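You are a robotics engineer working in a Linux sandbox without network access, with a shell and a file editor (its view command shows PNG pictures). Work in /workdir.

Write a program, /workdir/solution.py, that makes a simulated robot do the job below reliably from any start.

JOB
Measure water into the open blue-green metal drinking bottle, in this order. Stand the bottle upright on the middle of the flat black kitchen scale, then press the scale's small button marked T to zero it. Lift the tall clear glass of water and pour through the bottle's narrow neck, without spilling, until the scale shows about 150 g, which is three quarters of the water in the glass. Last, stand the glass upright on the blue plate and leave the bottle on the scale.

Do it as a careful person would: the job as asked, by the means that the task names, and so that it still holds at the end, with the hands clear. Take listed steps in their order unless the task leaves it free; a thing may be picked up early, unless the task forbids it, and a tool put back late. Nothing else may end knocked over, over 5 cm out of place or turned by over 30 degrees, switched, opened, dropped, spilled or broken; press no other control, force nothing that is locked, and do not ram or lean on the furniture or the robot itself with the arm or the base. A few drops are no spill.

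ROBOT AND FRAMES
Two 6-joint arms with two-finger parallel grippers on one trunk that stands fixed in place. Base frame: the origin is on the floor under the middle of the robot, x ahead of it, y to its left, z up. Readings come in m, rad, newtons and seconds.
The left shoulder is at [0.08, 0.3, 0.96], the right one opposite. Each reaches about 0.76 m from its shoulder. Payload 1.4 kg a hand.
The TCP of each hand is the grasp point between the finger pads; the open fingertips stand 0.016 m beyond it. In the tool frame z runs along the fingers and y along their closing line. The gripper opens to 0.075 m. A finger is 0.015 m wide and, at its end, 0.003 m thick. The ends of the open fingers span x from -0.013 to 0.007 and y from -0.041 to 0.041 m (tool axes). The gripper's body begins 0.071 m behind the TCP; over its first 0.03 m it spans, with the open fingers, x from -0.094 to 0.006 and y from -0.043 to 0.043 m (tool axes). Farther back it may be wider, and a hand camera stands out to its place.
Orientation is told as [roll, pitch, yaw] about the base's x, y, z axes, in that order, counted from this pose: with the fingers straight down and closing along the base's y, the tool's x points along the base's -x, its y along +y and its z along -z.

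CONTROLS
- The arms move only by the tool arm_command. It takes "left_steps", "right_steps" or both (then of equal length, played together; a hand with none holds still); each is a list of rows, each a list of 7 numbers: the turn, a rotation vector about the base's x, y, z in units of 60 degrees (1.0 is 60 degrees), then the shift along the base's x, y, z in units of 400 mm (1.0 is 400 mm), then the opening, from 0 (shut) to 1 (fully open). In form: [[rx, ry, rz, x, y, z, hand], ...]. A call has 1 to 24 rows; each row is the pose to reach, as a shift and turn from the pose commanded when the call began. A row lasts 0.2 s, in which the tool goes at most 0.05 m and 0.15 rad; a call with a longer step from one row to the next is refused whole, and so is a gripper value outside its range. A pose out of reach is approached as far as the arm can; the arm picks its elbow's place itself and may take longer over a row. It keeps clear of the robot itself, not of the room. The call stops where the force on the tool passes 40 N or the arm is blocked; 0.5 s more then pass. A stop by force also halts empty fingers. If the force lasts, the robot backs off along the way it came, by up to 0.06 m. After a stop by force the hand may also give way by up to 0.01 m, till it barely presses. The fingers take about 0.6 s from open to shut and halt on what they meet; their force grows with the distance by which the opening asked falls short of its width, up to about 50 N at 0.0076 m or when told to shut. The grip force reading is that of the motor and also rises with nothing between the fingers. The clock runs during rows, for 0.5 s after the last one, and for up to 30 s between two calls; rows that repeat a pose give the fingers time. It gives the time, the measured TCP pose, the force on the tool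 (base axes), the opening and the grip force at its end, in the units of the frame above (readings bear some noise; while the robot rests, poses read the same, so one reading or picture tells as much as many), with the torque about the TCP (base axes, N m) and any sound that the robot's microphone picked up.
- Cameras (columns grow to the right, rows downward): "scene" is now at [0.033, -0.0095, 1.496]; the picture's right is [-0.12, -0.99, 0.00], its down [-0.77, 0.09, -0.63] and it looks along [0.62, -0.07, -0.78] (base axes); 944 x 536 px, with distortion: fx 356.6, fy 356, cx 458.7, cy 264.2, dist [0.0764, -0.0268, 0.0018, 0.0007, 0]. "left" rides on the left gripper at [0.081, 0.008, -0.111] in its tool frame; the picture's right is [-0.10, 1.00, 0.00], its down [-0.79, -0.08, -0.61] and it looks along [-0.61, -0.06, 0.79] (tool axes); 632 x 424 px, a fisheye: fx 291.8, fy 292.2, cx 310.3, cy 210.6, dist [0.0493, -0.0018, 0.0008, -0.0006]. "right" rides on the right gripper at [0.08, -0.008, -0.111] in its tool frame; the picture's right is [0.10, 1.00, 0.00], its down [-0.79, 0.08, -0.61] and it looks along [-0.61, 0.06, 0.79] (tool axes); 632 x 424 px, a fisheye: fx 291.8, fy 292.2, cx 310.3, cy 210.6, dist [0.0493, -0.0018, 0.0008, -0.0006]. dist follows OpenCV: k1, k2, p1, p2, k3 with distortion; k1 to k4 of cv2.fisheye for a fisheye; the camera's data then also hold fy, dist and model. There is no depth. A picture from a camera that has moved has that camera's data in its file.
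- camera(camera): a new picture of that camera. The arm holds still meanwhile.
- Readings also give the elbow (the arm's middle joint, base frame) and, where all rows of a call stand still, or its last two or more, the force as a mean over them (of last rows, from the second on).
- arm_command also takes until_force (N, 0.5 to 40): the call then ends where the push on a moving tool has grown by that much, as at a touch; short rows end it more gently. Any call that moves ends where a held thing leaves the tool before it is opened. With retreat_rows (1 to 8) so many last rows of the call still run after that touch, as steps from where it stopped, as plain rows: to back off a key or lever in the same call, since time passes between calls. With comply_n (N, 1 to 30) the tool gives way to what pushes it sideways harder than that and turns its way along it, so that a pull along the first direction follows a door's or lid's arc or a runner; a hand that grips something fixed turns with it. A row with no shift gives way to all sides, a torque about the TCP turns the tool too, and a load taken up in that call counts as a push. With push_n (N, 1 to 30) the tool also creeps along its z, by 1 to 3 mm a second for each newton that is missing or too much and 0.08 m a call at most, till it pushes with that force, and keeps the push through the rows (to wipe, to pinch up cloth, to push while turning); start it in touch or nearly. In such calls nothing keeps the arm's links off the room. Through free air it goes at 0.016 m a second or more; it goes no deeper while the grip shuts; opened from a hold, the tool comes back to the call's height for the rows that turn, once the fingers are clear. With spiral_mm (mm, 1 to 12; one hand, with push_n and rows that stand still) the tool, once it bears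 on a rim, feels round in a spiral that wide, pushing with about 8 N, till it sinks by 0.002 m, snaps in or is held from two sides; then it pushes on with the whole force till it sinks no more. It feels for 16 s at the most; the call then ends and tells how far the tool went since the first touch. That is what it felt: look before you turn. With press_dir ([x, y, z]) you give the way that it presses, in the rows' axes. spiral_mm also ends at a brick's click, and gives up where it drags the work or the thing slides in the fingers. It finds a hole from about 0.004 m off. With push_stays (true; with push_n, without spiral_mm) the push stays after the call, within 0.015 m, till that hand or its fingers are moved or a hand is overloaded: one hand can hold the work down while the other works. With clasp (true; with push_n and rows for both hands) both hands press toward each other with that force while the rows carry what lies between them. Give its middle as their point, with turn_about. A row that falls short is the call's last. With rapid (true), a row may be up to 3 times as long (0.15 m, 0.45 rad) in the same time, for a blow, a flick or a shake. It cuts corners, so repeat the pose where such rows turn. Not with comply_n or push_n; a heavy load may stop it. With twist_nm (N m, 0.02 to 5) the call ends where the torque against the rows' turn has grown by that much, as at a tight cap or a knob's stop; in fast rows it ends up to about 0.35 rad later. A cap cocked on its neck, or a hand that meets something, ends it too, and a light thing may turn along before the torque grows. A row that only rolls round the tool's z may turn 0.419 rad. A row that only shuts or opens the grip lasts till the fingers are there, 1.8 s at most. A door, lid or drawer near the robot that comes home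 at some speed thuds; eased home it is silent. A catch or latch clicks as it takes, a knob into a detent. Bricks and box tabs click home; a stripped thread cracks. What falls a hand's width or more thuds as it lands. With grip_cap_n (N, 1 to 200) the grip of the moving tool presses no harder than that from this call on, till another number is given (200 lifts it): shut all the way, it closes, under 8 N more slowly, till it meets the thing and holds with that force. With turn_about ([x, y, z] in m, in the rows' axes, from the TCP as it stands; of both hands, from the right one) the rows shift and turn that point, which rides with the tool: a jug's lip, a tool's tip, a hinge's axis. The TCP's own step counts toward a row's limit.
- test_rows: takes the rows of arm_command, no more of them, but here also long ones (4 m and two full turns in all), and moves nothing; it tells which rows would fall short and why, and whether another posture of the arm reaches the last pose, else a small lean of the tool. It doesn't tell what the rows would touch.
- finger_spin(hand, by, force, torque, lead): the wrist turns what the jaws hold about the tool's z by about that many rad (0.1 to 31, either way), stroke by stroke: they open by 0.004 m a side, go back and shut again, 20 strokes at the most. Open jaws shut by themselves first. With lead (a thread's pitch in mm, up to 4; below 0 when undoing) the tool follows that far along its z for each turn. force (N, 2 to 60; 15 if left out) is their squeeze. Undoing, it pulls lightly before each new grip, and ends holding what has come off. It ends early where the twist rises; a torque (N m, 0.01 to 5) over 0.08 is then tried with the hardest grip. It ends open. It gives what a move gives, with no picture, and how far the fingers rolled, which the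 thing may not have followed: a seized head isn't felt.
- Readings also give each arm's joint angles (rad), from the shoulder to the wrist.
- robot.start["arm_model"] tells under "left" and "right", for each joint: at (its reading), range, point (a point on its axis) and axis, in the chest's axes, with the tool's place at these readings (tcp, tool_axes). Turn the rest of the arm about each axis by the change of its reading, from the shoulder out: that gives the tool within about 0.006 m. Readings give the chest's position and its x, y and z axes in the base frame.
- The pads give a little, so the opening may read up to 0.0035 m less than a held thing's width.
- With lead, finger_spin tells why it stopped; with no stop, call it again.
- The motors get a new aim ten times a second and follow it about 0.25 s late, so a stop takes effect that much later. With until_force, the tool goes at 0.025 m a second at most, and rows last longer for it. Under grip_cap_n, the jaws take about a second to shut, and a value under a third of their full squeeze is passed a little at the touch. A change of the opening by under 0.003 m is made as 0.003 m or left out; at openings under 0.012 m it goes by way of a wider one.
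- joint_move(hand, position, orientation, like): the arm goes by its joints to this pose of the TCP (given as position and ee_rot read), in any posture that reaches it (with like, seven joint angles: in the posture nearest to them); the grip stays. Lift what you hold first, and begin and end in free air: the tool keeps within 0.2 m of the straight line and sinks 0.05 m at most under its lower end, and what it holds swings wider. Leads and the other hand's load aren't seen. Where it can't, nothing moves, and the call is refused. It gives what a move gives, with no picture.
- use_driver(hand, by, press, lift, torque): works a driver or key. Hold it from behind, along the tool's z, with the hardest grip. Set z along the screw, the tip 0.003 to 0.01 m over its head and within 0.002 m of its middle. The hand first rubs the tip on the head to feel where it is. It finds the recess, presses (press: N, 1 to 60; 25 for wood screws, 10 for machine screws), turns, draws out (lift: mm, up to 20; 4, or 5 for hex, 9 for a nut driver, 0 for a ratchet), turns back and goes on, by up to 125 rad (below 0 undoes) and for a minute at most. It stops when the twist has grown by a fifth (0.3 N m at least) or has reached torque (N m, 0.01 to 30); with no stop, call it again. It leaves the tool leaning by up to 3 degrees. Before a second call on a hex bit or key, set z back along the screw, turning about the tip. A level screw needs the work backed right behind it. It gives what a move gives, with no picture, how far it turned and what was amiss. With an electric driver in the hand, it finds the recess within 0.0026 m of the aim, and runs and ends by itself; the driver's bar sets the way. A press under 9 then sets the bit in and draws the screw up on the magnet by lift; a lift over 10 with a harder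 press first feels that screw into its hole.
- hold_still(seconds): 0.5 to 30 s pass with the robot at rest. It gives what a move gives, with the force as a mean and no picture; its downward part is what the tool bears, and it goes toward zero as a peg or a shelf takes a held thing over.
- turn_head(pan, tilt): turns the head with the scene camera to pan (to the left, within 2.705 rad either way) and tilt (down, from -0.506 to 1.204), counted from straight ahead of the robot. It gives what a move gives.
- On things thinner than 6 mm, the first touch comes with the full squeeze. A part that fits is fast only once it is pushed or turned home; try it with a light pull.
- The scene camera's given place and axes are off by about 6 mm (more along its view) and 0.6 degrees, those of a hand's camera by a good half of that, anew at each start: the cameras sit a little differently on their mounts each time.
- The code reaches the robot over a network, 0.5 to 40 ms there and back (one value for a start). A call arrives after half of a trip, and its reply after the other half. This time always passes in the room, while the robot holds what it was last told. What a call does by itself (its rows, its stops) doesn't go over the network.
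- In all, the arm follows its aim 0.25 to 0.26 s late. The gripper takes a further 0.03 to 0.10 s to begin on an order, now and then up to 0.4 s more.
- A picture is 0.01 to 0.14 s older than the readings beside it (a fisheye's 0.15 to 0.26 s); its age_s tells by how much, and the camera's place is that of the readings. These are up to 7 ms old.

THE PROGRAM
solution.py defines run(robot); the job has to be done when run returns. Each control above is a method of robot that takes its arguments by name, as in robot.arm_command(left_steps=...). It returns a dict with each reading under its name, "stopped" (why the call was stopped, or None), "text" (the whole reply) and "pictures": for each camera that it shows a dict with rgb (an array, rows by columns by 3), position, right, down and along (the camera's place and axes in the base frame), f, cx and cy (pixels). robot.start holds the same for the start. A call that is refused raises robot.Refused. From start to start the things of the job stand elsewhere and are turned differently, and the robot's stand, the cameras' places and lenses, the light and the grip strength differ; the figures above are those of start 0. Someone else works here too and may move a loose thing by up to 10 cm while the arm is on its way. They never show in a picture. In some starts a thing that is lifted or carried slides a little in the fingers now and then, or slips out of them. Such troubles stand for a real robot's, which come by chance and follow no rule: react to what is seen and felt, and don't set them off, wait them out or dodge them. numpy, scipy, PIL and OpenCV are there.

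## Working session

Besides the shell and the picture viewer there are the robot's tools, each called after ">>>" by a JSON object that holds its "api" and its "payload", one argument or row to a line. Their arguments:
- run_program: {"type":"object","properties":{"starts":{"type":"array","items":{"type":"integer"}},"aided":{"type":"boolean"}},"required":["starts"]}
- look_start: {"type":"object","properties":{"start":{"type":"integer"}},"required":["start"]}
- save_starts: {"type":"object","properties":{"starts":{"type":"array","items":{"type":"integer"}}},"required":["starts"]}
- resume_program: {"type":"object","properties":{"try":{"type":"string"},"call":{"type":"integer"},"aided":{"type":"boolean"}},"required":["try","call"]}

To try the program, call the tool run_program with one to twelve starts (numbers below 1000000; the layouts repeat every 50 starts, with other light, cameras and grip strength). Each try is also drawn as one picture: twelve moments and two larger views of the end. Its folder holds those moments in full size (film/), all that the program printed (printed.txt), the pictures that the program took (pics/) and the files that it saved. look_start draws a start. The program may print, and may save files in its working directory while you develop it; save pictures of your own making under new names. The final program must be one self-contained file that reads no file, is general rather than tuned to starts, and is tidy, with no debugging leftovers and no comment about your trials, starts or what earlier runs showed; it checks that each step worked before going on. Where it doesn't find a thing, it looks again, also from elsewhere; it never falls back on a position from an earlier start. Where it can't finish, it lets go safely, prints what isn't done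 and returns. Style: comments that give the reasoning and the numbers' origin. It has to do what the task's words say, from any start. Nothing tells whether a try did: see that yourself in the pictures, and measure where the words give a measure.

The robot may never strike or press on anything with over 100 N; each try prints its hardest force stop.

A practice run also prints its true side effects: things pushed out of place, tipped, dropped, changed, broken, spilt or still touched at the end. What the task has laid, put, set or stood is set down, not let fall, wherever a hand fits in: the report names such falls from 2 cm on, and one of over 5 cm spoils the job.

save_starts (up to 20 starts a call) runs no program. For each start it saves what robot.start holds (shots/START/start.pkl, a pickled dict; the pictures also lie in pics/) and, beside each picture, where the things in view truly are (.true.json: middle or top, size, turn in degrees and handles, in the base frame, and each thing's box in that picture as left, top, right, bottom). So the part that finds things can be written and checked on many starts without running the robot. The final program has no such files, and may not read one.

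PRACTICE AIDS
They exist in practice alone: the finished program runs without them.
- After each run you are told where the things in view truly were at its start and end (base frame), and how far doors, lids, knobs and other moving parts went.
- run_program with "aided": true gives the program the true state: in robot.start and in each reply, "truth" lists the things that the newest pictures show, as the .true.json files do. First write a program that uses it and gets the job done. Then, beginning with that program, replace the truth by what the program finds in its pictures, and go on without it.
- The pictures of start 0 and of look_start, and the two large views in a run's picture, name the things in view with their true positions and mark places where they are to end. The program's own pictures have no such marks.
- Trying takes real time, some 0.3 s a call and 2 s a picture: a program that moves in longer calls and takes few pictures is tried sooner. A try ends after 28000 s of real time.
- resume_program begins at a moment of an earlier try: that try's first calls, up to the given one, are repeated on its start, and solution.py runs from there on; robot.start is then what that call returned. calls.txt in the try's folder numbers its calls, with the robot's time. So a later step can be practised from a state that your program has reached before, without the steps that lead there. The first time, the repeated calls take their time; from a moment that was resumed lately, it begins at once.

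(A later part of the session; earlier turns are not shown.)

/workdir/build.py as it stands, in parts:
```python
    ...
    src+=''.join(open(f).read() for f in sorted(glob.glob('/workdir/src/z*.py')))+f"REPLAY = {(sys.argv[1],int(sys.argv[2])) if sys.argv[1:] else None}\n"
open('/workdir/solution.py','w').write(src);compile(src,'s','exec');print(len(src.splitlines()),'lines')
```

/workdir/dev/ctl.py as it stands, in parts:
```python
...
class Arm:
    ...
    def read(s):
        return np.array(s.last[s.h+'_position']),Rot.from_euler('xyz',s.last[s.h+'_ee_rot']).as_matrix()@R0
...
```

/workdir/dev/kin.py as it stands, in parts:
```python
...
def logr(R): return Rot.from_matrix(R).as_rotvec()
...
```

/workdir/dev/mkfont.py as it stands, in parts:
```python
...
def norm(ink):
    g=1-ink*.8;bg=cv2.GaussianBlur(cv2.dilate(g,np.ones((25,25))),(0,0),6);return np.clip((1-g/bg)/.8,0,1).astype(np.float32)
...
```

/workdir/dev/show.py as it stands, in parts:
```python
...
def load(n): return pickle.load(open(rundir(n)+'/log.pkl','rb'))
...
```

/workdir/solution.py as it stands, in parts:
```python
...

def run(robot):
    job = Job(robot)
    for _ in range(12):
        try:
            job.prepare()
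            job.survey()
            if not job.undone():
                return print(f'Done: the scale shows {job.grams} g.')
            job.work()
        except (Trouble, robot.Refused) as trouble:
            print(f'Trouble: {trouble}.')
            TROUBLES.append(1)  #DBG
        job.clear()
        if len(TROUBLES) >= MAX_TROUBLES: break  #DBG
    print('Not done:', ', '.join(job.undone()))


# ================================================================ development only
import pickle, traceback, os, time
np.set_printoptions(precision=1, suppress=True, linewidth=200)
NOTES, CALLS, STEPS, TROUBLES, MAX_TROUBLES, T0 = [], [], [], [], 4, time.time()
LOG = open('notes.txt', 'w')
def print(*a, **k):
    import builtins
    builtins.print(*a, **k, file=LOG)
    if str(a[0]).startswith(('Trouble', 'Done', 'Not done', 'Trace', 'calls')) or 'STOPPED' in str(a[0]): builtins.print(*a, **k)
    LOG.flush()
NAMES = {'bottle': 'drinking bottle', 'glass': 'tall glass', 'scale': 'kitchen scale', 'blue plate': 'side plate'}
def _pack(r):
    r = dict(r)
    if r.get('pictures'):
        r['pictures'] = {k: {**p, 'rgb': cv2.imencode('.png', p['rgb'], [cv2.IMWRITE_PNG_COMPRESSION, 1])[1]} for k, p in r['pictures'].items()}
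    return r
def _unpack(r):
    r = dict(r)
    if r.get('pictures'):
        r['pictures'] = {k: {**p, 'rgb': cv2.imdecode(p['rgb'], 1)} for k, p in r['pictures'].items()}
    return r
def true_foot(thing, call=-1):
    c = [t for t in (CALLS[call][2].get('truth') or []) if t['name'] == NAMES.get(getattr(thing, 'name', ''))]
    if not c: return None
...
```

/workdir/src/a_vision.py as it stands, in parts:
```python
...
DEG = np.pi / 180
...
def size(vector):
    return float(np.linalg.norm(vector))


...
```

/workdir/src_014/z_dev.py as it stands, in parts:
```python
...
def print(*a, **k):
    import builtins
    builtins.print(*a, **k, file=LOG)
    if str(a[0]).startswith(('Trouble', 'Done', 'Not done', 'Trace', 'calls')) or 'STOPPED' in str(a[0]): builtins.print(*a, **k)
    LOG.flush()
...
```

```bash
cd /workdir && python3 - <<'E'
import sys;sys.path.insert(0,'/workdir/dev')
from st import *
for run in ('20s0','20s4','20s17'):
    L=load(run);A=[(size(s[5][3:])/DEG,size(s[5][:3])*1000) for s in L['steps'] if s[2]>2 and not L['calls'][s[0]][2]['stopped']]
    A=np.array(A);print(run,np.histogram(A[:,0],[0,7,8,8.5,9,9.5,10,11,20])[0],np.histogram(A[:,1],[0,40,45,50,55,60,65,100])[0])
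E
for s in 20_start0 20_start4 20_start17 14_start6; do echo $s; grep "sight.*gl\[" runs/0$s/notes.txt | cut -c1-130 | sed -n '4p;6p;9p'; done; python3 dev/st.py 20s17 100 175
```

```text
20s0 [5 8 3 5 7 1 1 6] [4 5 6 7 3 5 6]
20s4 [20 20 17 21 15  8  2  0] [30 24 17 19  8  3  2]
20s17 [20  7  5 16  9  0  0  0] [25  9 19  4  0  0  0]
20_start0
26 c91 sight [0.84,0.88] err[ 5. 3.9 -12.1][1.7 2.5 0.4] gl[-3.1 5.5 0. ] bo[-3.9 6.5 0.5]
34 c121 sight [0.98,0.89] err[ 7.7 1.1 -12.3][1.8 2.3 0.6] gl[-3.3 5.3 0. ] bo[-1.7 6.5 0.5]
51 c176 sight [0.95,0.9] err[ 6.8 0.9 -13. ][1.8 2.2 0.2] gl[-3. 4.6 0. ] bo[-1.7 5.4 0.5]
20_start4
27 c91 sight [0.74,0.44] err[16.2 15.4 -15.6][2.1 5.1 0. ] gl[6.4 4.5 0. ] bo[9.1 0.7 0.5]
37 c113 sight [0.78,0.86] err[12.3 3.5 -18.8][2.3 5.8 0.5] bo[6.5 4.7 0.5] gl[4.8 -1. -1.8]t24.5/24
57 c170 sight [0.83,0.85] err[17.4 -12.1 -14.9][1.1 2.1 1.1] gl[6.4 4.8 0. ] bo[8.1 3.6 0.5]
20_start17
27 c89 sight [0.9,0.4] err[-0.2 4.4 5.5][0.5 -1.6 0.6] gl[-3.4 -1.6 0. ] bo[-1.4 -2.9 0.5]
38 c112 sight [0.89,0.82] err[-5.1 -3. 1.9][1.5 -0.4 1.1] bo[-2.7 -2.4 0.5] gl[-2.5 -10.7 -3.7]t23.7/24
56 c145 sight [0.87,0.8] err[-6.2 2.8 -2.5][1.4 -0.8 0.2] bo[-2.7 -2.4 0.5] gl[-4.6 -12.4 -2.7]t56.7/57
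14_start6
27 c87 sight [0.86,0.43] err[3.9 -2.8 9.1][0.5 -1.6 -1.3] gl[0.8 -7. 0. ] bo[ 2.3 -11.1 0.5]
38 c110 sight [0.91,0.85] err[1.3 -9.5 2.3][0.1 -0.3 -0.7] bo[2.1 -8.5 0.5] gl[ 0.1 -15.6 -2.3]t24.7/25
49 c129 sight [0.88,0.77] err[-3.9 -4.5 0.2][0.5 -0.9 -0.3] bo[2.1 -8.5 0.5] gl[ 0.3 -20.2 -4.5]t56.9/57
101 r w4.3 n12 ask [44 -4 8] [1 -1 14] err [-2 -1 -4] [0 1 0] dq [-1 -22 -20 -80 -19 -12] dr [-15 -34 -72] nom [-24 -22 -78] 34mm 7.5 [519 -144 1006]t3  
103 r w4.3 n8 ask [20 -1 8] [1 -2 6] err [0 1 -1] [0 0 0] dq [-3 -22 -17 -67 -18 -11] dr [-15 -34 -58] nom [-25 -22 -71] 29mm 6.6 [539 -144 1013]t2  
105 r w4.3 n11 ask [0 -1 63] [0 0 0] err [2 -1 -5] [0 1 -1] dq [-2 -29 -22 -59 -20 -16] dr [-44 -36 -53] nom [-25 -22 -71] 33mm 7.1 [541 -146 1071]t2  
108 r w4.3 n12 ask [4 -5 12] [-11 -8 0] err [1 -2 -2] [0 1 0] dq [5 -29 -12 -74 -7 -16] dr [-54 -23 -73] nom [-26 -23 -76] 33mm 7.4 [551 -161 1081]t12  
110 r w4.3 n12 ask [3 -2 13] [-11 -7 0] err [-4 0 -4] [0 1 0] dq [5 -20 -20 -85 -4 -19] dr [-52 -29 -83] nom [-26 -24 -80] 36mm 7.9 [554 -168 1090]t24  
113 r w4.3 n11 ask [15 49 15] [-12 -7 1] err [-1 0 -9] [0 2 0] dq [4 -32 -18 -95 3 -25] dr [-26 -30 -91] nom [-28 -24 -86] 45mm 9.0 [571 -124 1098]t37  
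115 r w4.3 n8 ask [9 28 17] [-6 -6 1] err [-2 -2 -8] [-1 2 0] dq [7 -31 -19 -99 10 -28] dr [-24 -31 -94] nom [-29 -24 -88] 47mm 9.2 [580 -100 1109]t45  
117 r w4.3 n7 ask [2 2 8] [0 -2 0] err [-1 0 -5] [0 1 0] dq [7 -32 -15 -92 12 -27] dr [-44 -25 -167] nom [-29 -24 -89] 45mm 8.7 [581 -98 1112]t45  
120 r w4.3 n11 ask [12 38 19] [-10 -7 0] err [-3 0 -8] [-1 2 1] dq [6 -34 -9 -104 22 -27] dr [-27 -22 -99] nom [-30 -24 -89] 47mm 8.9 [593 -63 1126]t57  
122 r w4.3 n7 ask [2 1 8] [1 -2 0] err [-3 -1 -9] [-1 2 0] dq [5 -31 -10 -104 18 -29] dr [-46 -17 -181] nom [-30 -24 -89] 46mm 8.8 [592 -63 1126]t57  
124 r w4.3 n8 ask [3 1 9] [1 -2 0] err [1 1 -8] [0 1 0] dq [7 -31 -26 -91 25 -34] dr [-36 -34 -174] nom [-30 -24 -90] 50mm 9.1 [596 -59 1127]t57  
126 r w4.3 n5 ask [-1 -1 8] [0 -1 0] err [-2 -1 -8] [-1 1 0] dq [7 -32 -20 -101 25 -30] dr [-41 -37 -95] nom [-30 -24 -89] 50mm 9.3 [593 -63 1127]t57  
128 r w4.3 n6 ask [2 1 8] [1 -1 0] err [-1 1 -5] [0 1 0] dq [5 -36 -9 -98 25 -29] dr [-46 -22 -167] nom [-30 -24 -89] 47mm 8.7 [594 -61 1129]t57  
130 r w4.3 n7 ask [1 -1 5] [0 -1 0] err [0 -1 -8] [0 1 0] dq [7 -33 -14 -93 25 -31] dr [-67 -4 -177] nom [-30 -24 -89] 47mm 8.6 [595 -62 1127]t57  
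133 r w4.3 n4 ask [1 -1 9] [0 -1 0] err [-3 0 -8] [-1 1 0] dq [5 -31 -16 -99 24 -26] dr [-28 -30 -93] nom [-30 -24 -89] 47mm 8.8 [593 -62 1128]t58  
135 r w4.3 n6 ask [3 0 8] [1 -1 0] err [-2 0 -4] [0 1 0] dq [3 -34 -2 -105 22 -30] dr [-37 -13 -173] nom [-30 -24 -89] 44mm 8.6 [593 -62 1131]t57  
137 r w4.3 n7 ask [2 0 4] [0 -1 0] err [0 0 -10] [-1 1 0] dq [3 -36 -12 -98 21 -28] dr [-62 -2 -181] nom [-30 -24 -89] 48mm 8.8 [596 -62 1125]t58  
139 r w4.3 n7 ask [0 0 10] [1 -1 0] err [0 1 -7] [0 1 0] dq [2 -37 -10 -96 20 -31] dr [-67 -20 -158] nom [-30 -24 -89] 47mm 8.7 [595 -62 1128]t57  
141 r w4.3 n8 ask [0 -1 7] [0 -1 0] err [0 -1 -4] [0 1 0] dq [5 -39 -12 -103 20 -29] dr [-71 -13 -185] nom [-30 -24 -90] 51mm 9.3 [596 -63 1132]t57  
143 r w4.3 n4 ask [-1 3 5] [0 -1 0] err [-1 -2 -8] [0 2 0] dq [7 -29 -20 -91 20 -30] dr [-29 -31 -104] nom [-30 -24 -89] 46mm 8.5 [594 -65 1128]t57  
146 r w4.3 n8 ask [1 2 9] [1 -2 1] err [-1 -1 -7] [-1 1 0] dq [9 -35 -15 -97 24 -26] dr [-48 -26 -177] nom [-30 -24 -89] 49mm 8.9 [594 -61 1131]t57  
148 r w4.3 n8 ask [1 1 7] [1 -1 0] err [0 1 -2] [0 1 0] dq [8 -34 -4 -106 27 -31] dr [-60 -5 -189] nom [-30 -24 -90] 45mm 8.8 [595 -60 1135]t56  
150 r w4.3 n7 ask [0 -1 2] [0 -1 0] err [1 2 -5] [-1 0 0] dq [4 -38 -6 -105 18 -29] dr [-71 3 -188] nom [-30 -24 -90] 48mm 9.0 [597 -61 1133]t57  
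152 r w4.3 n6 ask [-1 -2 5] [1 0 0] err [-5 -1 -7] [0 2 0] dq [3 -33 -13 -103 19 -31] dr [-63 -22 -101] nom [-30 -24 -89] 48mm 9.1 [590 -63 1131]t56  
154 r w4.3 n7 ask [5 1 7] [0 -2 0] err [0 0 -10] [-1 1 0] dq [3 -39 -12 -95 23 -29] dr [-34 -23 -178] nom [-30 -24 -89] 49mm 8.9 [595 -61 1127]t57  
156 r w4.3 n8 ask [0 0 10] [1 -1 0] err [1 -1 -3] [0 1 0] dq [5 -31 -11 -100 21 -31] dr [-63 -22 -183] nom [-30 -24 -90] 46mm 8.7 [596 -61 1135]t57  
159 r w4.3 n6 ask [0 0 4] [-3 -2 1] err [-2 -3 -9] [-1 2 0] dq [8 -32 -13 -103 24 -26] dr [-40 -23 -99] nom [-30 -24 -89] 47mm 8.9 [595 -68 1131]t60  
162 r w4.3 n8 ask [2 3 11] [-2 -3 0] err [-2 0 -9] [-1 2 0] dq [6 -39 -2 -108 24 -30] dr [-48 -12 -189] nom [-30 -24 -89] 48mm 9.0 [596 -65 1134]t63  
165 r w4.3 n8 ask [2 0 10] [-1 -3 0] err [2 1 -8] [0 1 0] dq [5 -41 -8 -107 21 -31] dr [-75 2 -190] nom [-30 -24 -90] 51mm 9.2 [600 -64 1137]t65  
168 r w4.2 n6 ask [-2 -1 9] [-1 -2 0] err [-4 -3 -1] [-1 1 0] dq [7 -32 -7 -104 24 -28] dr [-63 -20 -101] nom [-29 -23 -88] 45mm 8.5 [594 -68 1146]t67  
171 r w4.1 n6 ask [4 3 2] [-1 -2 0] err [0 0 -10] [-1 1 0] dq [8 -37 -8 -98 28 -27] dr [-32 -2 -177] nom [-29 -23 -85] 47mm 8.5 [599 -66 1138]t69  
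174 r w4.0 n8 ask [0 0 11] [-1 -3 0] err [2 2 -3] [0 0 0] dq [6 -36 1 -98 26 -29] dr [-67 -4 -175] nom [-28 -22 -83] 43mm 8.0 [600 -63 1149]t71  
```

```bash
cd /workdir && python3 - <<'E'
import pickle,re,collections,numpy as np
L=pickle.load(open(f'/workdir/runs/015_start0/exp.pkl','rb'))
for name,rows,kw,r,b in L[13:26]:
    print(name,r['right_ee_rot'],r['right_moment'],r.get('right_mean force'),'B' if r['stopped'] else '')
print(L[25][3]['text'])
E
python3 dev/st.py 20s0 246 259; python3 dev/st.py 20s4 396 404; grep -n "grip" runs/020_start0/notes.txt | cut -c1-110 | sed -n '8,40p'
```

```text
restore [-0.127, -1.34, 0.459] [0.01, 0.1, 0.04] None 
zero1 [-0.134, -1.354, 0.466] [0.01, 0.0, -0.01] [8.28, 2.94, -3.96] 
zero1 [-0.134, -1.354, 0.466] [-0.01, 0.02, -0.01] [6.57, 2.04, -4.41] 
zero1 [-0.134, -1.354, 0.466] [-0.01, -0.01, -0.04] [6.51, 2.35, -3.73] 
zero1 [-0.134, -1.356, 0.468] [0.01, 0.01, 0.03] [6.48, 2.25, -4.27] 
zero1 [-0.134, -1.356, 0.468] [0.02, 0.01, 0.0] [5.93, 2.2, -4.08] 
zero1 [-0.134, -1.356, 0.468] [0.01, -0.03, 0.04] [6.34, 2.28, -4.18] 
zero6 [-0.134, -1.356, 0.468] [0.02, 0.0, 0.03] [6.23, 1.98, -4.17] 
zero6 [-0.134, -1.356, 0.468] [0.03, 0.02, 0.02] [6.04, 1.86, -4.11] 
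zero6 [-0.136, -1.356, 0.468] [-0.03, -0.01, 0.0] [5.99, 1.84, -4.12] 
zero6 [-0.136, -1.356, 0.468] [0.0, 0.0, -0.02] [6.0, 1.81, -4.09] 
zero6 [-0.136, -1.356, 0.468] [-0.02, 0.01, -0.01] [5.93, 1.74, -4.26] 
zero6 [-0.077, -1.239, 0.412] [0.07, -0.07, -0.01] [5.83, 1.76, -4.17] B
clock: 173.0
left_position: [0.554, 0.0689, 1.085]
left_ee_rot: [-1.311, -0.033, 0.698]
left_contact_force: [0.7, 0.6, -1.5]
left_mean force: [-0.07, -0.11, 0.0]
left_moment: [-0.03, 0.01, 0.0]
left_opening: 0.0
left_grip_force: 33.2
left_joint angles: [0.188, 0.365, 0.0, 1.66, -0.126, 0.923, 1.333]
left_elbow: [0.1719, 0.279, 1.2069]
right_position: [0.6711, -0.0962, 1.0329]
right_ee_rot: [-0.077, -1.239, 0.412]
right_contact_force: [0.6, 0.3, -3.2]
right_mean force: [5.83, 1.76, -4.17]
right_moment: [0.07, -0.07, -0.01]
right_opening: 0.0616
right_grip_force: 48.3
right_joint angles: [0.321, 0.649, 0.0, 1.23, 0.021, 1.562, -0.03]
right_elbow: [0.2299, -0.243, 1.1702]
right joints allow a turn about the tool's z of: [2.094, -1.92]
chest position: [0.0, -0.0001, 0.96]
chest axes: [[1.0, 0.0, -0.0001], [0.0, 1.0, 0.0], [0.0001, 0.0, 1.0]]
head pan, tilt: [0.0, 0.798]
stops so far: 11
stopped in row 6 (right hand): the arm was blocked; the commanded pose is now the measured one
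246 r w0.0 n6 ask [29 7 -5] [0 0 0] err [0 -1 4] [0 0 0] dq [2 6 5 -7 -3 1] dr [13 -2 -1] nom [0 0 0] 4mm 0.3 [603 -169 985]t0  
247 r w0.0 n3 ask [0 1 -4] [0 0 0] err [1 0 4] [0 -1 0] dq [-1 4 4 3 -1 2] dr [10 10 -3] nom [0 0 0] 4mm 0.6 [603 -169 985]t0  
248 r w0.0 n4 ask [-1 0 -4] [0 1 0] err [1 0 -1] [0 0 0] dq [0 -4 2 3 -1 -1] dr [1 7 7] nom [0 0 0] 1mm 0.1 [603 -169 985]t0  
249 r w0.0 n5 ask [0 0 0] [0 0 0] err [0 0 0] [0 0 0] dq [1 0 0 1 3 1] dr [0 0 1] nom [0 0 0] 0mm 0.1 [603 -169 985]t0  
250 r w4.3 n8 ask [0 0 0] [0 0 0] err [0 1 2] [0 0 0] dq [-1 -22 -21 -83 1 2] dr [-22 -21 -83] nom [-29 -25 -101] 42mm 7.2 [603 -169 985]t0  
251 r w4.3 n8 ask [0 -1 28] [0 0 0] err [-2 -1 -18] [-1 3 0] dq [0 -42 -24 -114 -1 -2] dr [-58 -35 -108] nom [-29 -25 -100] 61mm 10.3 [599 -170 995]t3  
253 r w4.3 n7 ask [2 1 18] [1 -3 0] err [0 -1 -8] [0 1 0] dq [3 -35 -19 -103 0 0] dr [-67 -34 -163] nom [-29 -25 -100] 52mm 9.0 [602 -170 1000]t2  
255 r w4.3 n7 ask [0 1 13] [0 -1 0] err [-3 1 -4] [0 1 0] dq [0 -28 -23 -110 -1 0] dr [-60 -40 -106] nom [-29 -25 -101] 52mm 9.2 [599 -169 1010]t2  
258 r w4.3 n12 ask [60 52 3] [0 -1 8] err [3 1 48] [1 -7 0] dq [1 4 6 -19 1 2] dr [13 -15 -12] nom [-33 -26 -104] 1mm 0.5 [647 -124 985]t0 STOP 
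396 r w0.0 n5 ask [0 0 0] [0 0 0] err [-1 2 1] [0 0 0] dq [-4 3 -2 1 1 1] dr [3 -2 1] nom [0 0 0] 2mm 0.3 [474 -274 985]t1  
397 r w4.2 n8 ask [0 0 0] [0 0 0] err [1 -1 2] [0 0 0] dq [0 -19 -18 -80 -5 1] dr [-19 -18 -80] nom [-20 -24 -100] 36mm 6.8 [474 -275 985]t0  
398 r w4.2 n7 ask [-1 0 29] [0 0 0] err [0 0 -6] [0 2 0] dq [-1 -24 -16 -103 -9 1] dr [-40 -29 -97] nom [-20 -25 -100] 42mm 8.2 [473 -275 1005]t1  
401 r w4.2 n12 ask [32 10 2] [0 0 14] err [-2 0 -9] [1 2 0] dq [-1 -27 -20 -97 -10 -8] dr [-23 -34 -141] nom [-22 -24 -96] 43mm 8.4 [500 -263 992]t3  
403 r w4.2 n12 ask [32 11 12] [-1 -1 14] err [1 -1 34] [-1 -7 -1] dq [-4 19 -18 6 -26 -9] dr [26 -32 12] nom [-23 -24 -90] 4mm 1.3 [513 -255 985]t0 STOP 
50:37 c133 grip [] gl[-2.2 5.3 2.8]t2.1/3 (0.46, 0.46, -0.5)
51:38 c135 grip [] gl[-2. 4. 3.]t0.6/1 (0.41, 0.41, -1.0)
54:40 c138 grip [] gl[-2.3 4.8 3.1]t1.6/2 (0.63, 0.63, -1.0)
55:41 c140 grip [] gl[-2.9 4.1 4.1]t1.1/2 (0.59, 0.59, -1.5)
56:42 c142 grip [] gl[-3. 3.3 4.5]t2.1/3 (0.46, 0.46, -1.0)
58:43 c145 grip [] gl[-3.7 3.5 4.9]t1.2/2 (0.43, 0.43, -1.0)
59:44 c147 grip [] gl[-2.6 2.5 5.2]t0.6/1 (0.51, 0.51, -1.5)
61:45 c149 grip [] gl[-2.4 3.2 2.5] (0.42, 0.42, -1.0)
62:46 c151 grip [] gl[-2.5 4.2 2.4]t0.2/1 (0.41, 0.37, -2.5)
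75:56 c190 grip [] gl[-2.3 4.6 3. ]t2.1/3 (0.53, 0.53, -0.5)
76:57 c192 grip [] gl[-2.4 5.5 2.8]t1.4/2 (0.45, 0.45, -0.5)
77:58 c194 grip [] gl[-2. 4.3 2.1]t0.6/1 (0.43, 0.43, 0.0)
80:60 c197 grip [] gl[-2.3 4.6 3.5]t1.7/2 (0.61, 0.61, -1.0)
83:61 c200 grip [] gl[-2.1 4. 1.1]t3.1/3 (0.58, 0.58, -0.5)
84:62 c202 grip [] gl[-1.1 4.1 1.1]t3.6/4 (0.56, 0.56, -0.5)
85:63 c204 grip [] gl[-2.2 5. 1.8]t2.8/3 (0.61, 0.61, 0.0)
86:64 c206 grip [] gl[-1.3 5.7 4. ]t2.1/3 (0.56, 0.56, 0.0)
87:65 c208 grip [] gl[-2.4 5.3 1.9]t1.3/2 (0.41, 0.41, 0.0)
88:66 c210 grip [] gl[-2.4 4.8 2.1]t0.4/1 (0.41, 0.38, -2.0)
89:67 c212 grip [] gl[-1.9 5.1 2.8]t3.1/4 (0.6, 0.6, -0.5)
103:77 c252 grip [] gl[-2. 5.3 2.3]t2.9/3 (0.59, 0.59, -1.5)
104:78 c254 grip [] gl[-1.3 5.3 2.6]t1.4/2 (0.59, 0.18, -5.0)
105:79 c256 grip [] gl[-2.3 6.5 1.2]t1.2/2 (0.48, 0.48, 0.5)
```

```bash
cd /workdir && python3 - <<'E'
s=open('runs/019_start0/solution.py').read()
s=s[:s.index('def run(robot):')]
s+='''def run(robot):
    K=Kin(MODEL,np.array([0,0,.96]));S={'r':robot.start};out=open('notes.txt','w')
    def q(): return np.array(S['r']['right_joint angles'])
    S['c']=q();home=q()
    def row(qa,qb,g=0.0):
        pa,Ra,_,_=K.fk(qa);pb,Rb,_,_=K.fk(qb)
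        return [*map(float,np.r_[logr(Rb@Ra.T)/(np.pi/3),(pb-pa)/.4]),g]
    def e(a,b,c,yaw=0,roll=0):
        x=np.zeros(7);x[[1,3,4,0,6]]=a,b,c,yaw,roll;return x/1000
    def after(name,r,c,t0):
        S['r']=r;S['c']=c.copy();d=row(q(),c)
        print(name,'dq',np.round((c-q())[[1,3,4,5,6]]*1000),round(np.linalg.norm(d[3:6])*400),round(np.linalg.norm(d[:3])*60,1),'t',round(r['clock']-t0,1),(r['stopped'] or '')[:90],file=out);out.flush()
        if r['stopped']: S['c']=q()-e(18,18,100)
        if r['right_opening']<.05: print('lost');raise SystemExit
        return 'B' if r['stopped'] else '.'
    def call(name,qs,g=0.0,**kw):
        rows=[row(S['c'],x) for x in qs];rows[-1][6]=g;t0=S['r']['clock']
        return after(name,robot.arm_command(right_steps=rows,**kw),qs[-1],t0)
    def jm(name,c):
        p,R,_,_=K.fk(c);t0=S['r']['clock']
        try: r=robot.joint_move(hand='right',position=list(map(float,p)),orientation=list(map(float,Rot.from_matrix(R@R0).as_euler('xyz'))),like=list(map(float,c)))
        except robot.Refused as x: print(name,'refused',x,file=out);return 'R'
        print(r['text'][-300:] if not S.get('said') else '',file=out,end='');S['said']=1
        return after(name,r,c,t0)
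    def ramp(t,n): return [S['c']+(t-S['c'])*s for s in np.linspace(1/n,1,n)]
    p0,Rh,_,_=K.fk(home);goal=K.ik(p0+[.03,0,.13],Rh,q())[0]
    call('up',ramp(goal-e(24,22,85),12)+[goal-e(24,22,85)])
    hi=goal-e(55,45,135)
    V={'plain':lambda s:call('plain',ramp(hi,5)+[hi]*2),
       'norest':lambda s:call('norest',ramp(hi,5)),
       'roll3':lambda s:call('roll3',ramp(hi,5)+[hi]*2+[hi+e(0,0,0,0,50*s)]),
       'roll8':lambda s:call('roll8',ramp(hi,5)+[hi]*2+[hi+e(0,0,0,0,140*s)]),
       'yaw':lambda s:call('yaw',ramp(hi,5)+[hi]*2+[hi+e(0,0,0,25*s)]),
       'grip':lambda s:call('grip',ramp(hi,5)+[hi]*3,0.3),
       'more':lambda s:call('more',ramp(hi,5)+[hi]*2+[hi-e(4,4,8)]),
       'long':lambda s:call('long',ramp(hi,5)+[hi]*12),
       'jm':lambda s:jm('jm',hi)}
    for name,f in V.items():
        o=''
        for i in range(4):
            o+=f(1 if i%2 else -1)
            lo=goal+e(0,0,-35);call(' low',ramp(lo,6)+[lo])
        print(name,o)
'''
open('solution.py','w').write(s)
E
sed -n 128,132p runs/020_start0/calls.txt
```

```text
128 185.1 s arm_command
129 186.2 s arm_command
130 187.9 s arm_command
131 190.0 s arm_command
132 192.1 s arm_command
```

>>> {"api": "resume_program", "payload": {
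  "try": "020_start0",
  "call": 130
}}

```text
start 0: the program ran to its end; ended at 348 s after 73 calls; force stops 0; side effects: tall glass is still touched; picture: runs/021_start0/film.png
truly, at the start (base frame, m): drinking bottle middle [0.598, 0.198, 1.007], turned -147.0 degrees; kitchen scale pan top [0.698, 0.05, 0.928], turned -90.0 degrees; kitchen scale tare button middle [0.594, -0.005, 0.929], slid to -0.0 (shut 0.0, open 0.002); tall glass middle [0.583, -0.177, 0.985], turned -112.0 degrees; side plate middle [0.805, -0.14, 0.92], turned -90.0 degrees; dishwasher power button middle [0.477, 0.288, 0.771], slid to -0.0 (shut 0.0, open 0.002); dishwasher program dial middle [0.468, 0.228, 0.777], turned to 0.0 degrees (shut 0.0, open 240.0); steel scourer middle [0.68, -0.3, 0.926]; dishwasher start button middle [0.477, -0.052, 0.771], slid to -0.0 (shut 0.0, open 0.002); mug middle [0.6, -0.618, 0.957], turned -90.0 degrees; top drawer middle [0.686, -0.51, 0.778], slid to 0.0 (shut 0.0, open 0.475); kitchen scale middle [0.68, 0.05, 0.919], turned -90.0 degrees; dish brush middle [0.77, -0.42, 0.93], turned -90.0 degrees; teaspoon middle [0.8, -0.27, 0.917], turned -5.0 degrees; second drawer middle [0.686, -0.51, 0.634], slid to 0.0 (shut 0.0, open 0.475); side plate middle [0.835, 0.31, 0.92], turned -90.0 degrees
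truly, at the end (base frame, m): drinking bottle middle [0.681, 0.049, 1.025], turned -145.0 degrees; kitchen scale pan top [0.698, 0.05, 0.928], turned -90.0 degrees; kitchen scale tare button middle [0.594, -0.005, 0.929], slid to -0.0 (shut 0.0, open 0.002); tall glass middle [0.611, -0.174, 1.071], turned -116.0 degrees; side plate middle [0.805, -0.14, 0.92], turned -90.0 degrees; kitchen scale middle [0.68, 0.05, 0.919], turned -90.0 degrees; steel scourer middle [0.68, -0.3, 0.926]; teaspoon middle [0.8, -0.27, 0.917], turned -5.0 degrees; dishwasher start button middle [0.477, -0.052, 0.771], slid to -0.0 (shut 0.0, open 0.002); dishwasher program dial middle [0.468, 0.228, 0.777], turned to 0.0 degrees (shut 0.0, open 240.0); dish brush middle [0.77, -0.42, 0.93], turned -90.0 degrees; dishwasher power button middle [0.477, 0.288, 0.771], slid to -0.0 (shut 0.0, open 0.002); measuring jug middle [0.975, -0.21, 0.982], turned -90.0 degrees; side plate middle [0.835, 0.31, 0.92], turned -90.0 degrees; tongs middle [0.905, -0.415, 0.925], turned -87.0 degrees; radish top middle [0.963, 0.151, 0.923], turned -119.0 degrees
truly, parts that move: kitchen scale tare button slides from 0 (shut) to 2 (open) mm: -0 at the start, -0 to 0.8 on the way, -0 at the end; dishwasher power button slides from 0 (shut) to 2 (open) mm: -0 at the start, -0 to -0 on the way, -0 at the end; dishwasher program dial turns from 0 (shut) to 240 (open) degrees: 0 at the start, 0 to 0 on the way, 0 at the end; dishwasher start button slides from 0 (shut) to 2 (open) mm: -0 at the start, -0 to -0 on the way, -0 at the end; top drawer slides from 0 (shut) to 475 (open) mm: 0 at the start, 0 to 0 on the way, 0 at the end; second drawer slides from 0 (shut) to 475 (open) mm: 0 at the start,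 0 to 0 on the way, 0 at the end
plain BBBB
norest B..B
roll3 .BBB
roll8 BBBB
yaw B.B.
grip BBBB
more BBB.
long BBBB
jm ....
```

```bash
cd /workdir && grep -v "^ low" runs/021_start0/notes.txt | sed 's/stopped in row \([0-9]*\).*/B\1/' | cut -c1-200 | tail -28; grep "^ low" runs/021_start0/notes.txt | tail -5 | cut -c1-100; grep -c "low.*stopped" runs/021_start0/notes.txt
```

```text
roll8 dq [ -69.  -55. -226.   -6.   16.] 118 20.0 t 2.6 B8
yaw dq [ -67.  -58. -223.    3.   -6.] 117 19.9 t 2.6 B8
yaw dq [ -48.  -39. -113.   -2.    1.] 73 11.4 t 2.1 
yaw dq [ -71.  -50. -223.   -2.    3.] 115 19.7 t 2.6 B8
yaw dq [ -48.  -37. -107.    1.    0.] 70 10.9 t 2.1 
grip dq [ -71.  -53. -228.   -2.    0.] 118 20.1 t 2.7 B8
grip dq [ -69.  -55. -224.    0.    0.] 117 19.9 t 2.6 B8
grip dq [ -67.  -55. -228.    0.   -4.] 117 20.0 t 2.6 B8
grip dq [ -71.  -53. -228.    1.    0.] 118 20.1 t 2.7 B8
more dq [ -73.  -52. -234.    1.    0.] 120 20.5 t 2.6 B8
more dq [ -69.  -57. -224.    3.   -2.] 118 20.0 t 2.6 B8
more dq [ -69.  -62. -224.   -2.    0.] 121 20.3 t 2.6 B8
more dq [ -52.  -38. -119.   -2.    0.] 76 11.9 t 2.1 
long dq [ -65.  -62. -221.    1.    0.] 118 19.9 t 4.4 B17
long dq [ -72.  -48. -237.    1.   -2.] 118 20.4 t 4.5 B17
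long dq [ -65.  -55. -228.    3.    0.] 116 19.9 t 4.4 B17
long dq [ -71.  -53. -223.    3.   -2.] 117 19.8 t 4.5 B17
ning: 0.0616
right_grip_force: 50.0
right_joint angles: [0.227, 0.216, 0.0, 1.562, -0.124, 1.566, -0.03]
right_elbow: [0.1348, -0.2829, 1.2182]
chest position: [0.0001, -0.0001, 0.96]
chest axes: [[1.0, 0.0, -0.0001], [0.0, 1.0, 0.0], [0.0001, 0.0, 1.0]]
head pan, tilt: [0.0, 0.798]
stops so far: 26jm dq [ -51.  -46. -123.    1.    0.] 80 12.6 t 0.7 
jm dq [ -58.  -36. -135.    0.    1.] 82 13.1 t 0.8 
jm dq [ -51.  -43. -130.    0.    0.] 80 12.8 t 0.8 
jm dq [ -51.  -43. -130.    0.   -2.] 80 12.8 t 0.7 
 low dq [ -21.  -22. -103.    3.   -2.] 46 8.3 t 1.9 
 low dq [-24. -20. -96.   1.   0.] 45 8.0 t 1.9 
 low dq [-23. -24. -98.   1.   0.] 47 8.3 t 1.9 
 low dq [ -21.  -22. -102.    1.    0.] 46 8.3 t 1.9 
 low dq [-19. -27. -95.   0.   0.] 45 8.0 t 1.9 
0
```

```bash
cd /workdir && python3 - <<'E'
s=open('runs/021_start0/solution.py').read()
s=s[:s.index("    p0,Rh,_,_=K.fk(home)")]
s=s.replace("S['r']=r;S['c']=c.copy();d=row(q(),c)","b=q();S['r']=r;S['c']=c.copy();d=row(q(),c)").replace("print(name,'dq',","print(name,'mv',np.round((q()-b)[[0,1,3,4,5,6]]*1000),'dq',").replace("        print(r['text'][-300:] if not S.get('said') else '',file=out,end='');S['said']=1\n","")
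s+='''    p0,Rh,_,_=K.fk(home);yaw=np.arctan2(Rh[1,2],Rh[0,2]);ahead=np.array([np.cos(yaw),np.sin(yaw),0])
    L=e(24,22,88)
    jm('take',home-L)
    for z in (.01,.02,.04,.08,.13): goal=K.ik(p0+[0,0,z],Rh,q())[0];jm(f'z{z}',goal-e(35,30,100))
    goal=K.ik(p0+[0,0,.1],Rh,q())[0]
    call('low',ramp(goal-L,8)+[goal-L])
    for i in range(2): jm('zero',S['c'])
    for i in range(6): jm('up',S['c']-e(4,4,8))
    for i in range(6): jm('down',S['c']+e(4,4,8))
    for x in (10,30,100,-140): jm(f'yaw{x}',S['c']+e(0,0,0,x))
    for x in (30,100,300,-430): jm(f'roll{x}',S['c']+e(0,0,0,0,x))
    for z in (.04,.02,.01,.0,-.01): goal=K.ik(p0+[0,0,z],Rh,q())[0];jm(f'z{z}',goal-L)
    for z in (.02,.05): goal=K.ik(p0+[0,0,z],Rh,q())[0];jm(f'z{z}',goal-L)
    b=np.array([.681,.049,0])
    for gap in (.10,.06,.04,.03,.02):
        d=b-p0;d[2]=0;u=np.array([-np.sin(.5),np.cos(.5),0]);t=b-u*(.065+gap)+[0,0,p0[2]+.07]
        R=rv(np.array([0,0,np.arctan2(t[1]+.3,t[0]-.06)-yaw]))@Rh
        goal=K.ik(t,R,q())[0];jm(f'gap{gap}',goal-L)
    print([t for t in S['r'].get('truth',[]) if 'glass' in t['name']],file=out);out.flush()
'''
open('solution.py','w').write(s)
E
```

```text
(no output)
```

>>> {"api": "resume_program", "payload": {
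  "try": "020_start0",
  "call": 130
}}

```text
start 0: the program ran to its end; ended at 219 s after 41 calls; force stops 0; side effects: tall glass is still touched; picture: runs/022_start0/film.png
truly, at the start (base frame, m): drinking bottle middle [0.598, 0.198, 1.007], turned -147.0 degrees; kitchen scale pan top [0.698, 0.05, 0.928], turned -90.0 degrees; kitchen scale tare button middle [0.594, -0.005, 0.929], slid to -0.0 (shut 0.0, open 0.002); tall glass middle [0.583, -0.177, 0.985], turned -112.0 degrees; side plate middle [0.805, -0.14, 0.92], turned -90.0 degrees; dishwasher power button middle [0.477, 0.288, 0.771], slid to -0.0 (shut 0.0, open 0.002); dishwasher program dial middle [0.468, 0.228, 0.777], turned to 0.0 degrees (shut 0.0, open 240.0); steel scourer middle [0.68, -0.3, 0.926]; dishwasher start button middle [0.477, -0.052, 0.771], slid to -0.0 (shut 0.0, open 0.002); mug middle [0.6, -0.618, 0.957], turned -90.0 degrees; top drawer middle [0.686, -0.51, 0.778], slid to 0.0 (shut 0.0, open 0.475); kitchen scale middle [0.68, 0.05, 0.919], turned -90.0 degrees; dish brush middle [0.77, -0.42, 0.93], turned -90.0 degrees; teaspoon middle [0.8, -0.27, 0.917], turned -5.0 degrees; second drawer middle [0.686, -0.51, 0.634], slid to 0.0 (shut 0.0, open 0.475); side plate middle [0.835, 0.31, 0.92], turned -90.0 degrees
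truly, at the end (base frame, m): drinking bottle middle [0.681, 0.049, 1.025], turned -145.0 degrees; kitchen scale pan top [0.698, 0.05, 0.928], turned -90.0 degrees; kitchen scale tare button middle [0.594, -0.005, 0.929], slid to -0.0 (shut 0.0, open 0.002); tall glass middle [0.728, -0.029, 1.023], turned -107.0 degrees; side plate middle [0.805, -0.14, 0.92], turned -90.0 degrees; kitchen scale middle [0.68, 0.05, 0.919], turned -90.0 degrees; teaspoon middle [0.8, -0.27, 0.917], turned -5.0 degrees; steel scourer middle [0.68, -0.3, 0.926]; measuring jug middle [0.975, -0.21, 0.982], turned -90.0 degrees; carrot top middle [0.986, 0.108, 0.931], turned 0.0 degrees; radish top middle [0.963, 0.151, 0.923], turned -119.0 degrees; saucer middle [0.985, 0.135, 0.92], turned -90.0 degrees; dishwasher start button middle [0.477, -0.052, 0.771], slid to -0.0 (shut 0.0, open 0.002); dishwasher program dial middle [0.468, 0.228, 0.777], turned to 0.0 degrees (shut 0.0, open 240.0); cucumber end middle [1.009, 0.148, 0.927], turned 120.0 degrees; dishwasher power button middle [0.477, 0.288, 0.771], slid to -0.0 (shut 0.0, open 0.002)
truly, parts that move: kitchen scale tare button slides from 0 (shut) to 2 (open) mm: -0 at the start, -0 to -0 on the way, -0 at the end; dishwasher power button slides from 0 (shut) to 2 (open) mm: -0 at the start, -0 to -0 on the way, -0 at the end; dishwasher program dial turns from 0 (shut) to 240 (open) degrees: 0 at the start, 0 to 0 on the way, 0 at the end; dishwasher start button slides from 0 (shut) to 2 (open) mm: -0 at the start, -0 to -0 on the way, -0 at the end; top drawer slides from 0 (shut) to 475 (open) mm: 0 at the start, 0 to 0 on the way, 0 at the end; second drawer slides from 0 (shut) to 475 (open) mm: 0 at the start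, 0 to 0 on the way, 0 at the end
```

```bash
cd /workdir && cat runs/022_start0/notes.txt | tr -d '.' | sed 's/  */ /g' | cut -c1-220
```

```text
take mv [ 0 -2 -1 -2 2 -2] dq [-22 -21 -86 -2 2] 42 74 t 07 
z001 mv [ -1 -5 -11 28 0 2] dq [-46 -40 -86 -2 -0] 63 99 t 08 
z002 mv [ 1 -18 -19 49 0 0] dq [-45 -44 -95 -2 -0] 67 105 t 07 
z004 mv [ -1 -29 -54 79 -2 0] dq [-45 -41 -94 -0 -0] 65 103 t 07 
z008 mv [ 0 -44 -117 157 0 0] dq [-41 -42 -93 -0 -0] 64 101 t 08 
z013 mv [ -2 -12 -180 195 0 0] dq [-46 -42 -91 -0 -0] 66 103 t 09 
low mv [ 2 0 103 -85 0 0] dq [ -30 -24 -112 -0 -0] 54 95 t 23 
zero mv [0 0 0 0 0 0] dq [ -30 -24 -112 -0 -0] 54 95 t 07 
zero mv [0 0 0 0 0 0] dq [ -30 -24 -112 -0 -0] 54 95 t 07 
up mv [1 0 0 0 0 0] dq [ -34 -28 -120 -0 -0] 60 104 t 07 
up mv [ 0 0 0 -7 0 0] dq [ -38 -32 -121 -0 -0] 64 109 t 08 
up mv [ -1 0 0 -12 0 2] dq [ -42 -36 -117 -0 -2] 67 112 t 07 
up mv [ 0 -2 -2 0 0 0] dq [ -44 -38 -125 -0 -2] 71 119 t 07 
up mv [ 0 -2 -3 -14 0 0] dq [ -46 -39 -119 -0 -2] 72 117 t 07 
up mv [ 0 -2 -4 -2 0 0] dq [ -48 -39 -125 -0 -2] 74 121 t 07 
down mv [ 1 0 2 0 2 -2] dq [ -44 -37 -117 -2 -0] 69 113 t 07 
down mv [-1 0 0 5 -2 0] dq [ -40 -33 -114 -0 -0] 64 107 t 07 
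down mv [1 0 0 0 2 0] dq [ -36 -29 -106 -2 -0] 58 98 t 08 
down mv [-1 0 0 5 -2 2] dq [ -32 -25 -103 -0 -2] 53 92 t 07 
down mv [ 0 2 2 6 0 -2] dq [ -30 -23 -101 -0 -0] 51 88 t 07 
down mv [0 0 3 8 0 2] dq [ -26 -22 -101 -0 -2] 48 85 t 07 
yaw10 mv [ 8 0 0 0 2 -2] dq [ -26 -22 -101 -2 -0] 48 85 t 07 
yaw30 mv [30 0 2 0 -2 2] dq [ -26 -24 -101 -0 -2] 49 87 t 08 
yaw100 mv [105 2 -2 7 0 2] dq [ -28 -22 -108 -0 -4] 51 91 t 07 
yaw-140 mv [-145 -4 2 0 0 -2] dq [ -24 -24 -108 -0 -2] 50 89 t 08 
roll30 mv [-2 2 0 0 -2 24] dq [ -26 -24 -108 2 4] 51 91 t 08 
roll100 mv [ 4 0 2 2 2 96] dq [ -26 -26 -110 -0 8] 52 93 t 07 
roll300 mv [ 1 0 -2 0 3 288] dq [ -26 -24 -110 -3 20] 52 93 t 08 
roll-430 mv [ -1 0 2 0 0 -412] dq [ -26 -26 -110 -3 2] 52 93 t 09 
z004 mv [ 0 49 185 -223 0 2] dq [ -23 -25 -125 -3 -0] 54 99 t 08 
z002 mv [ 0 26 47 -86 2 0] dq [ -20 -22 -118 -5 -0] 49 92 t 08 
z001 mv [ 1 16 23 -38 0 0] dq [ -19 -22 -120 -5 -0] 49 92 t 07 
z00 mv [ -3 16 17 -54 -2 0] dq [ -17 -17 -106 -3 -0] 43 80 t 08 
z-001 mv [ 3 12 14 -53 2 0] dq [ -9 -11 -93 -5 0] 32 65 t 07 
z002 mv [ -1 -18 -37 100 -2 0] dq [-46 -39 -73 -3 -0] 60 91 t 07 
z005 mv [ 0 -41 -73 134 2 0] dq [-46 -44 -88 -5 -0] 66 102 t 08 
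gap01 refused it found no way there; nothing moved
gap006 refused it found no way there; nothing moved
gap004 refused it found no way there; nothing moved
gap003 mv [ 139 792 -1318 527 -14 0] dq [-31 -54 -94 -3 -1] 70 103 t 16 
gap002 mv [ 9 7 -10 9 -2 2] dq [ -49 -24 -113 -1 -3] 72 106 t 07 
[]
```

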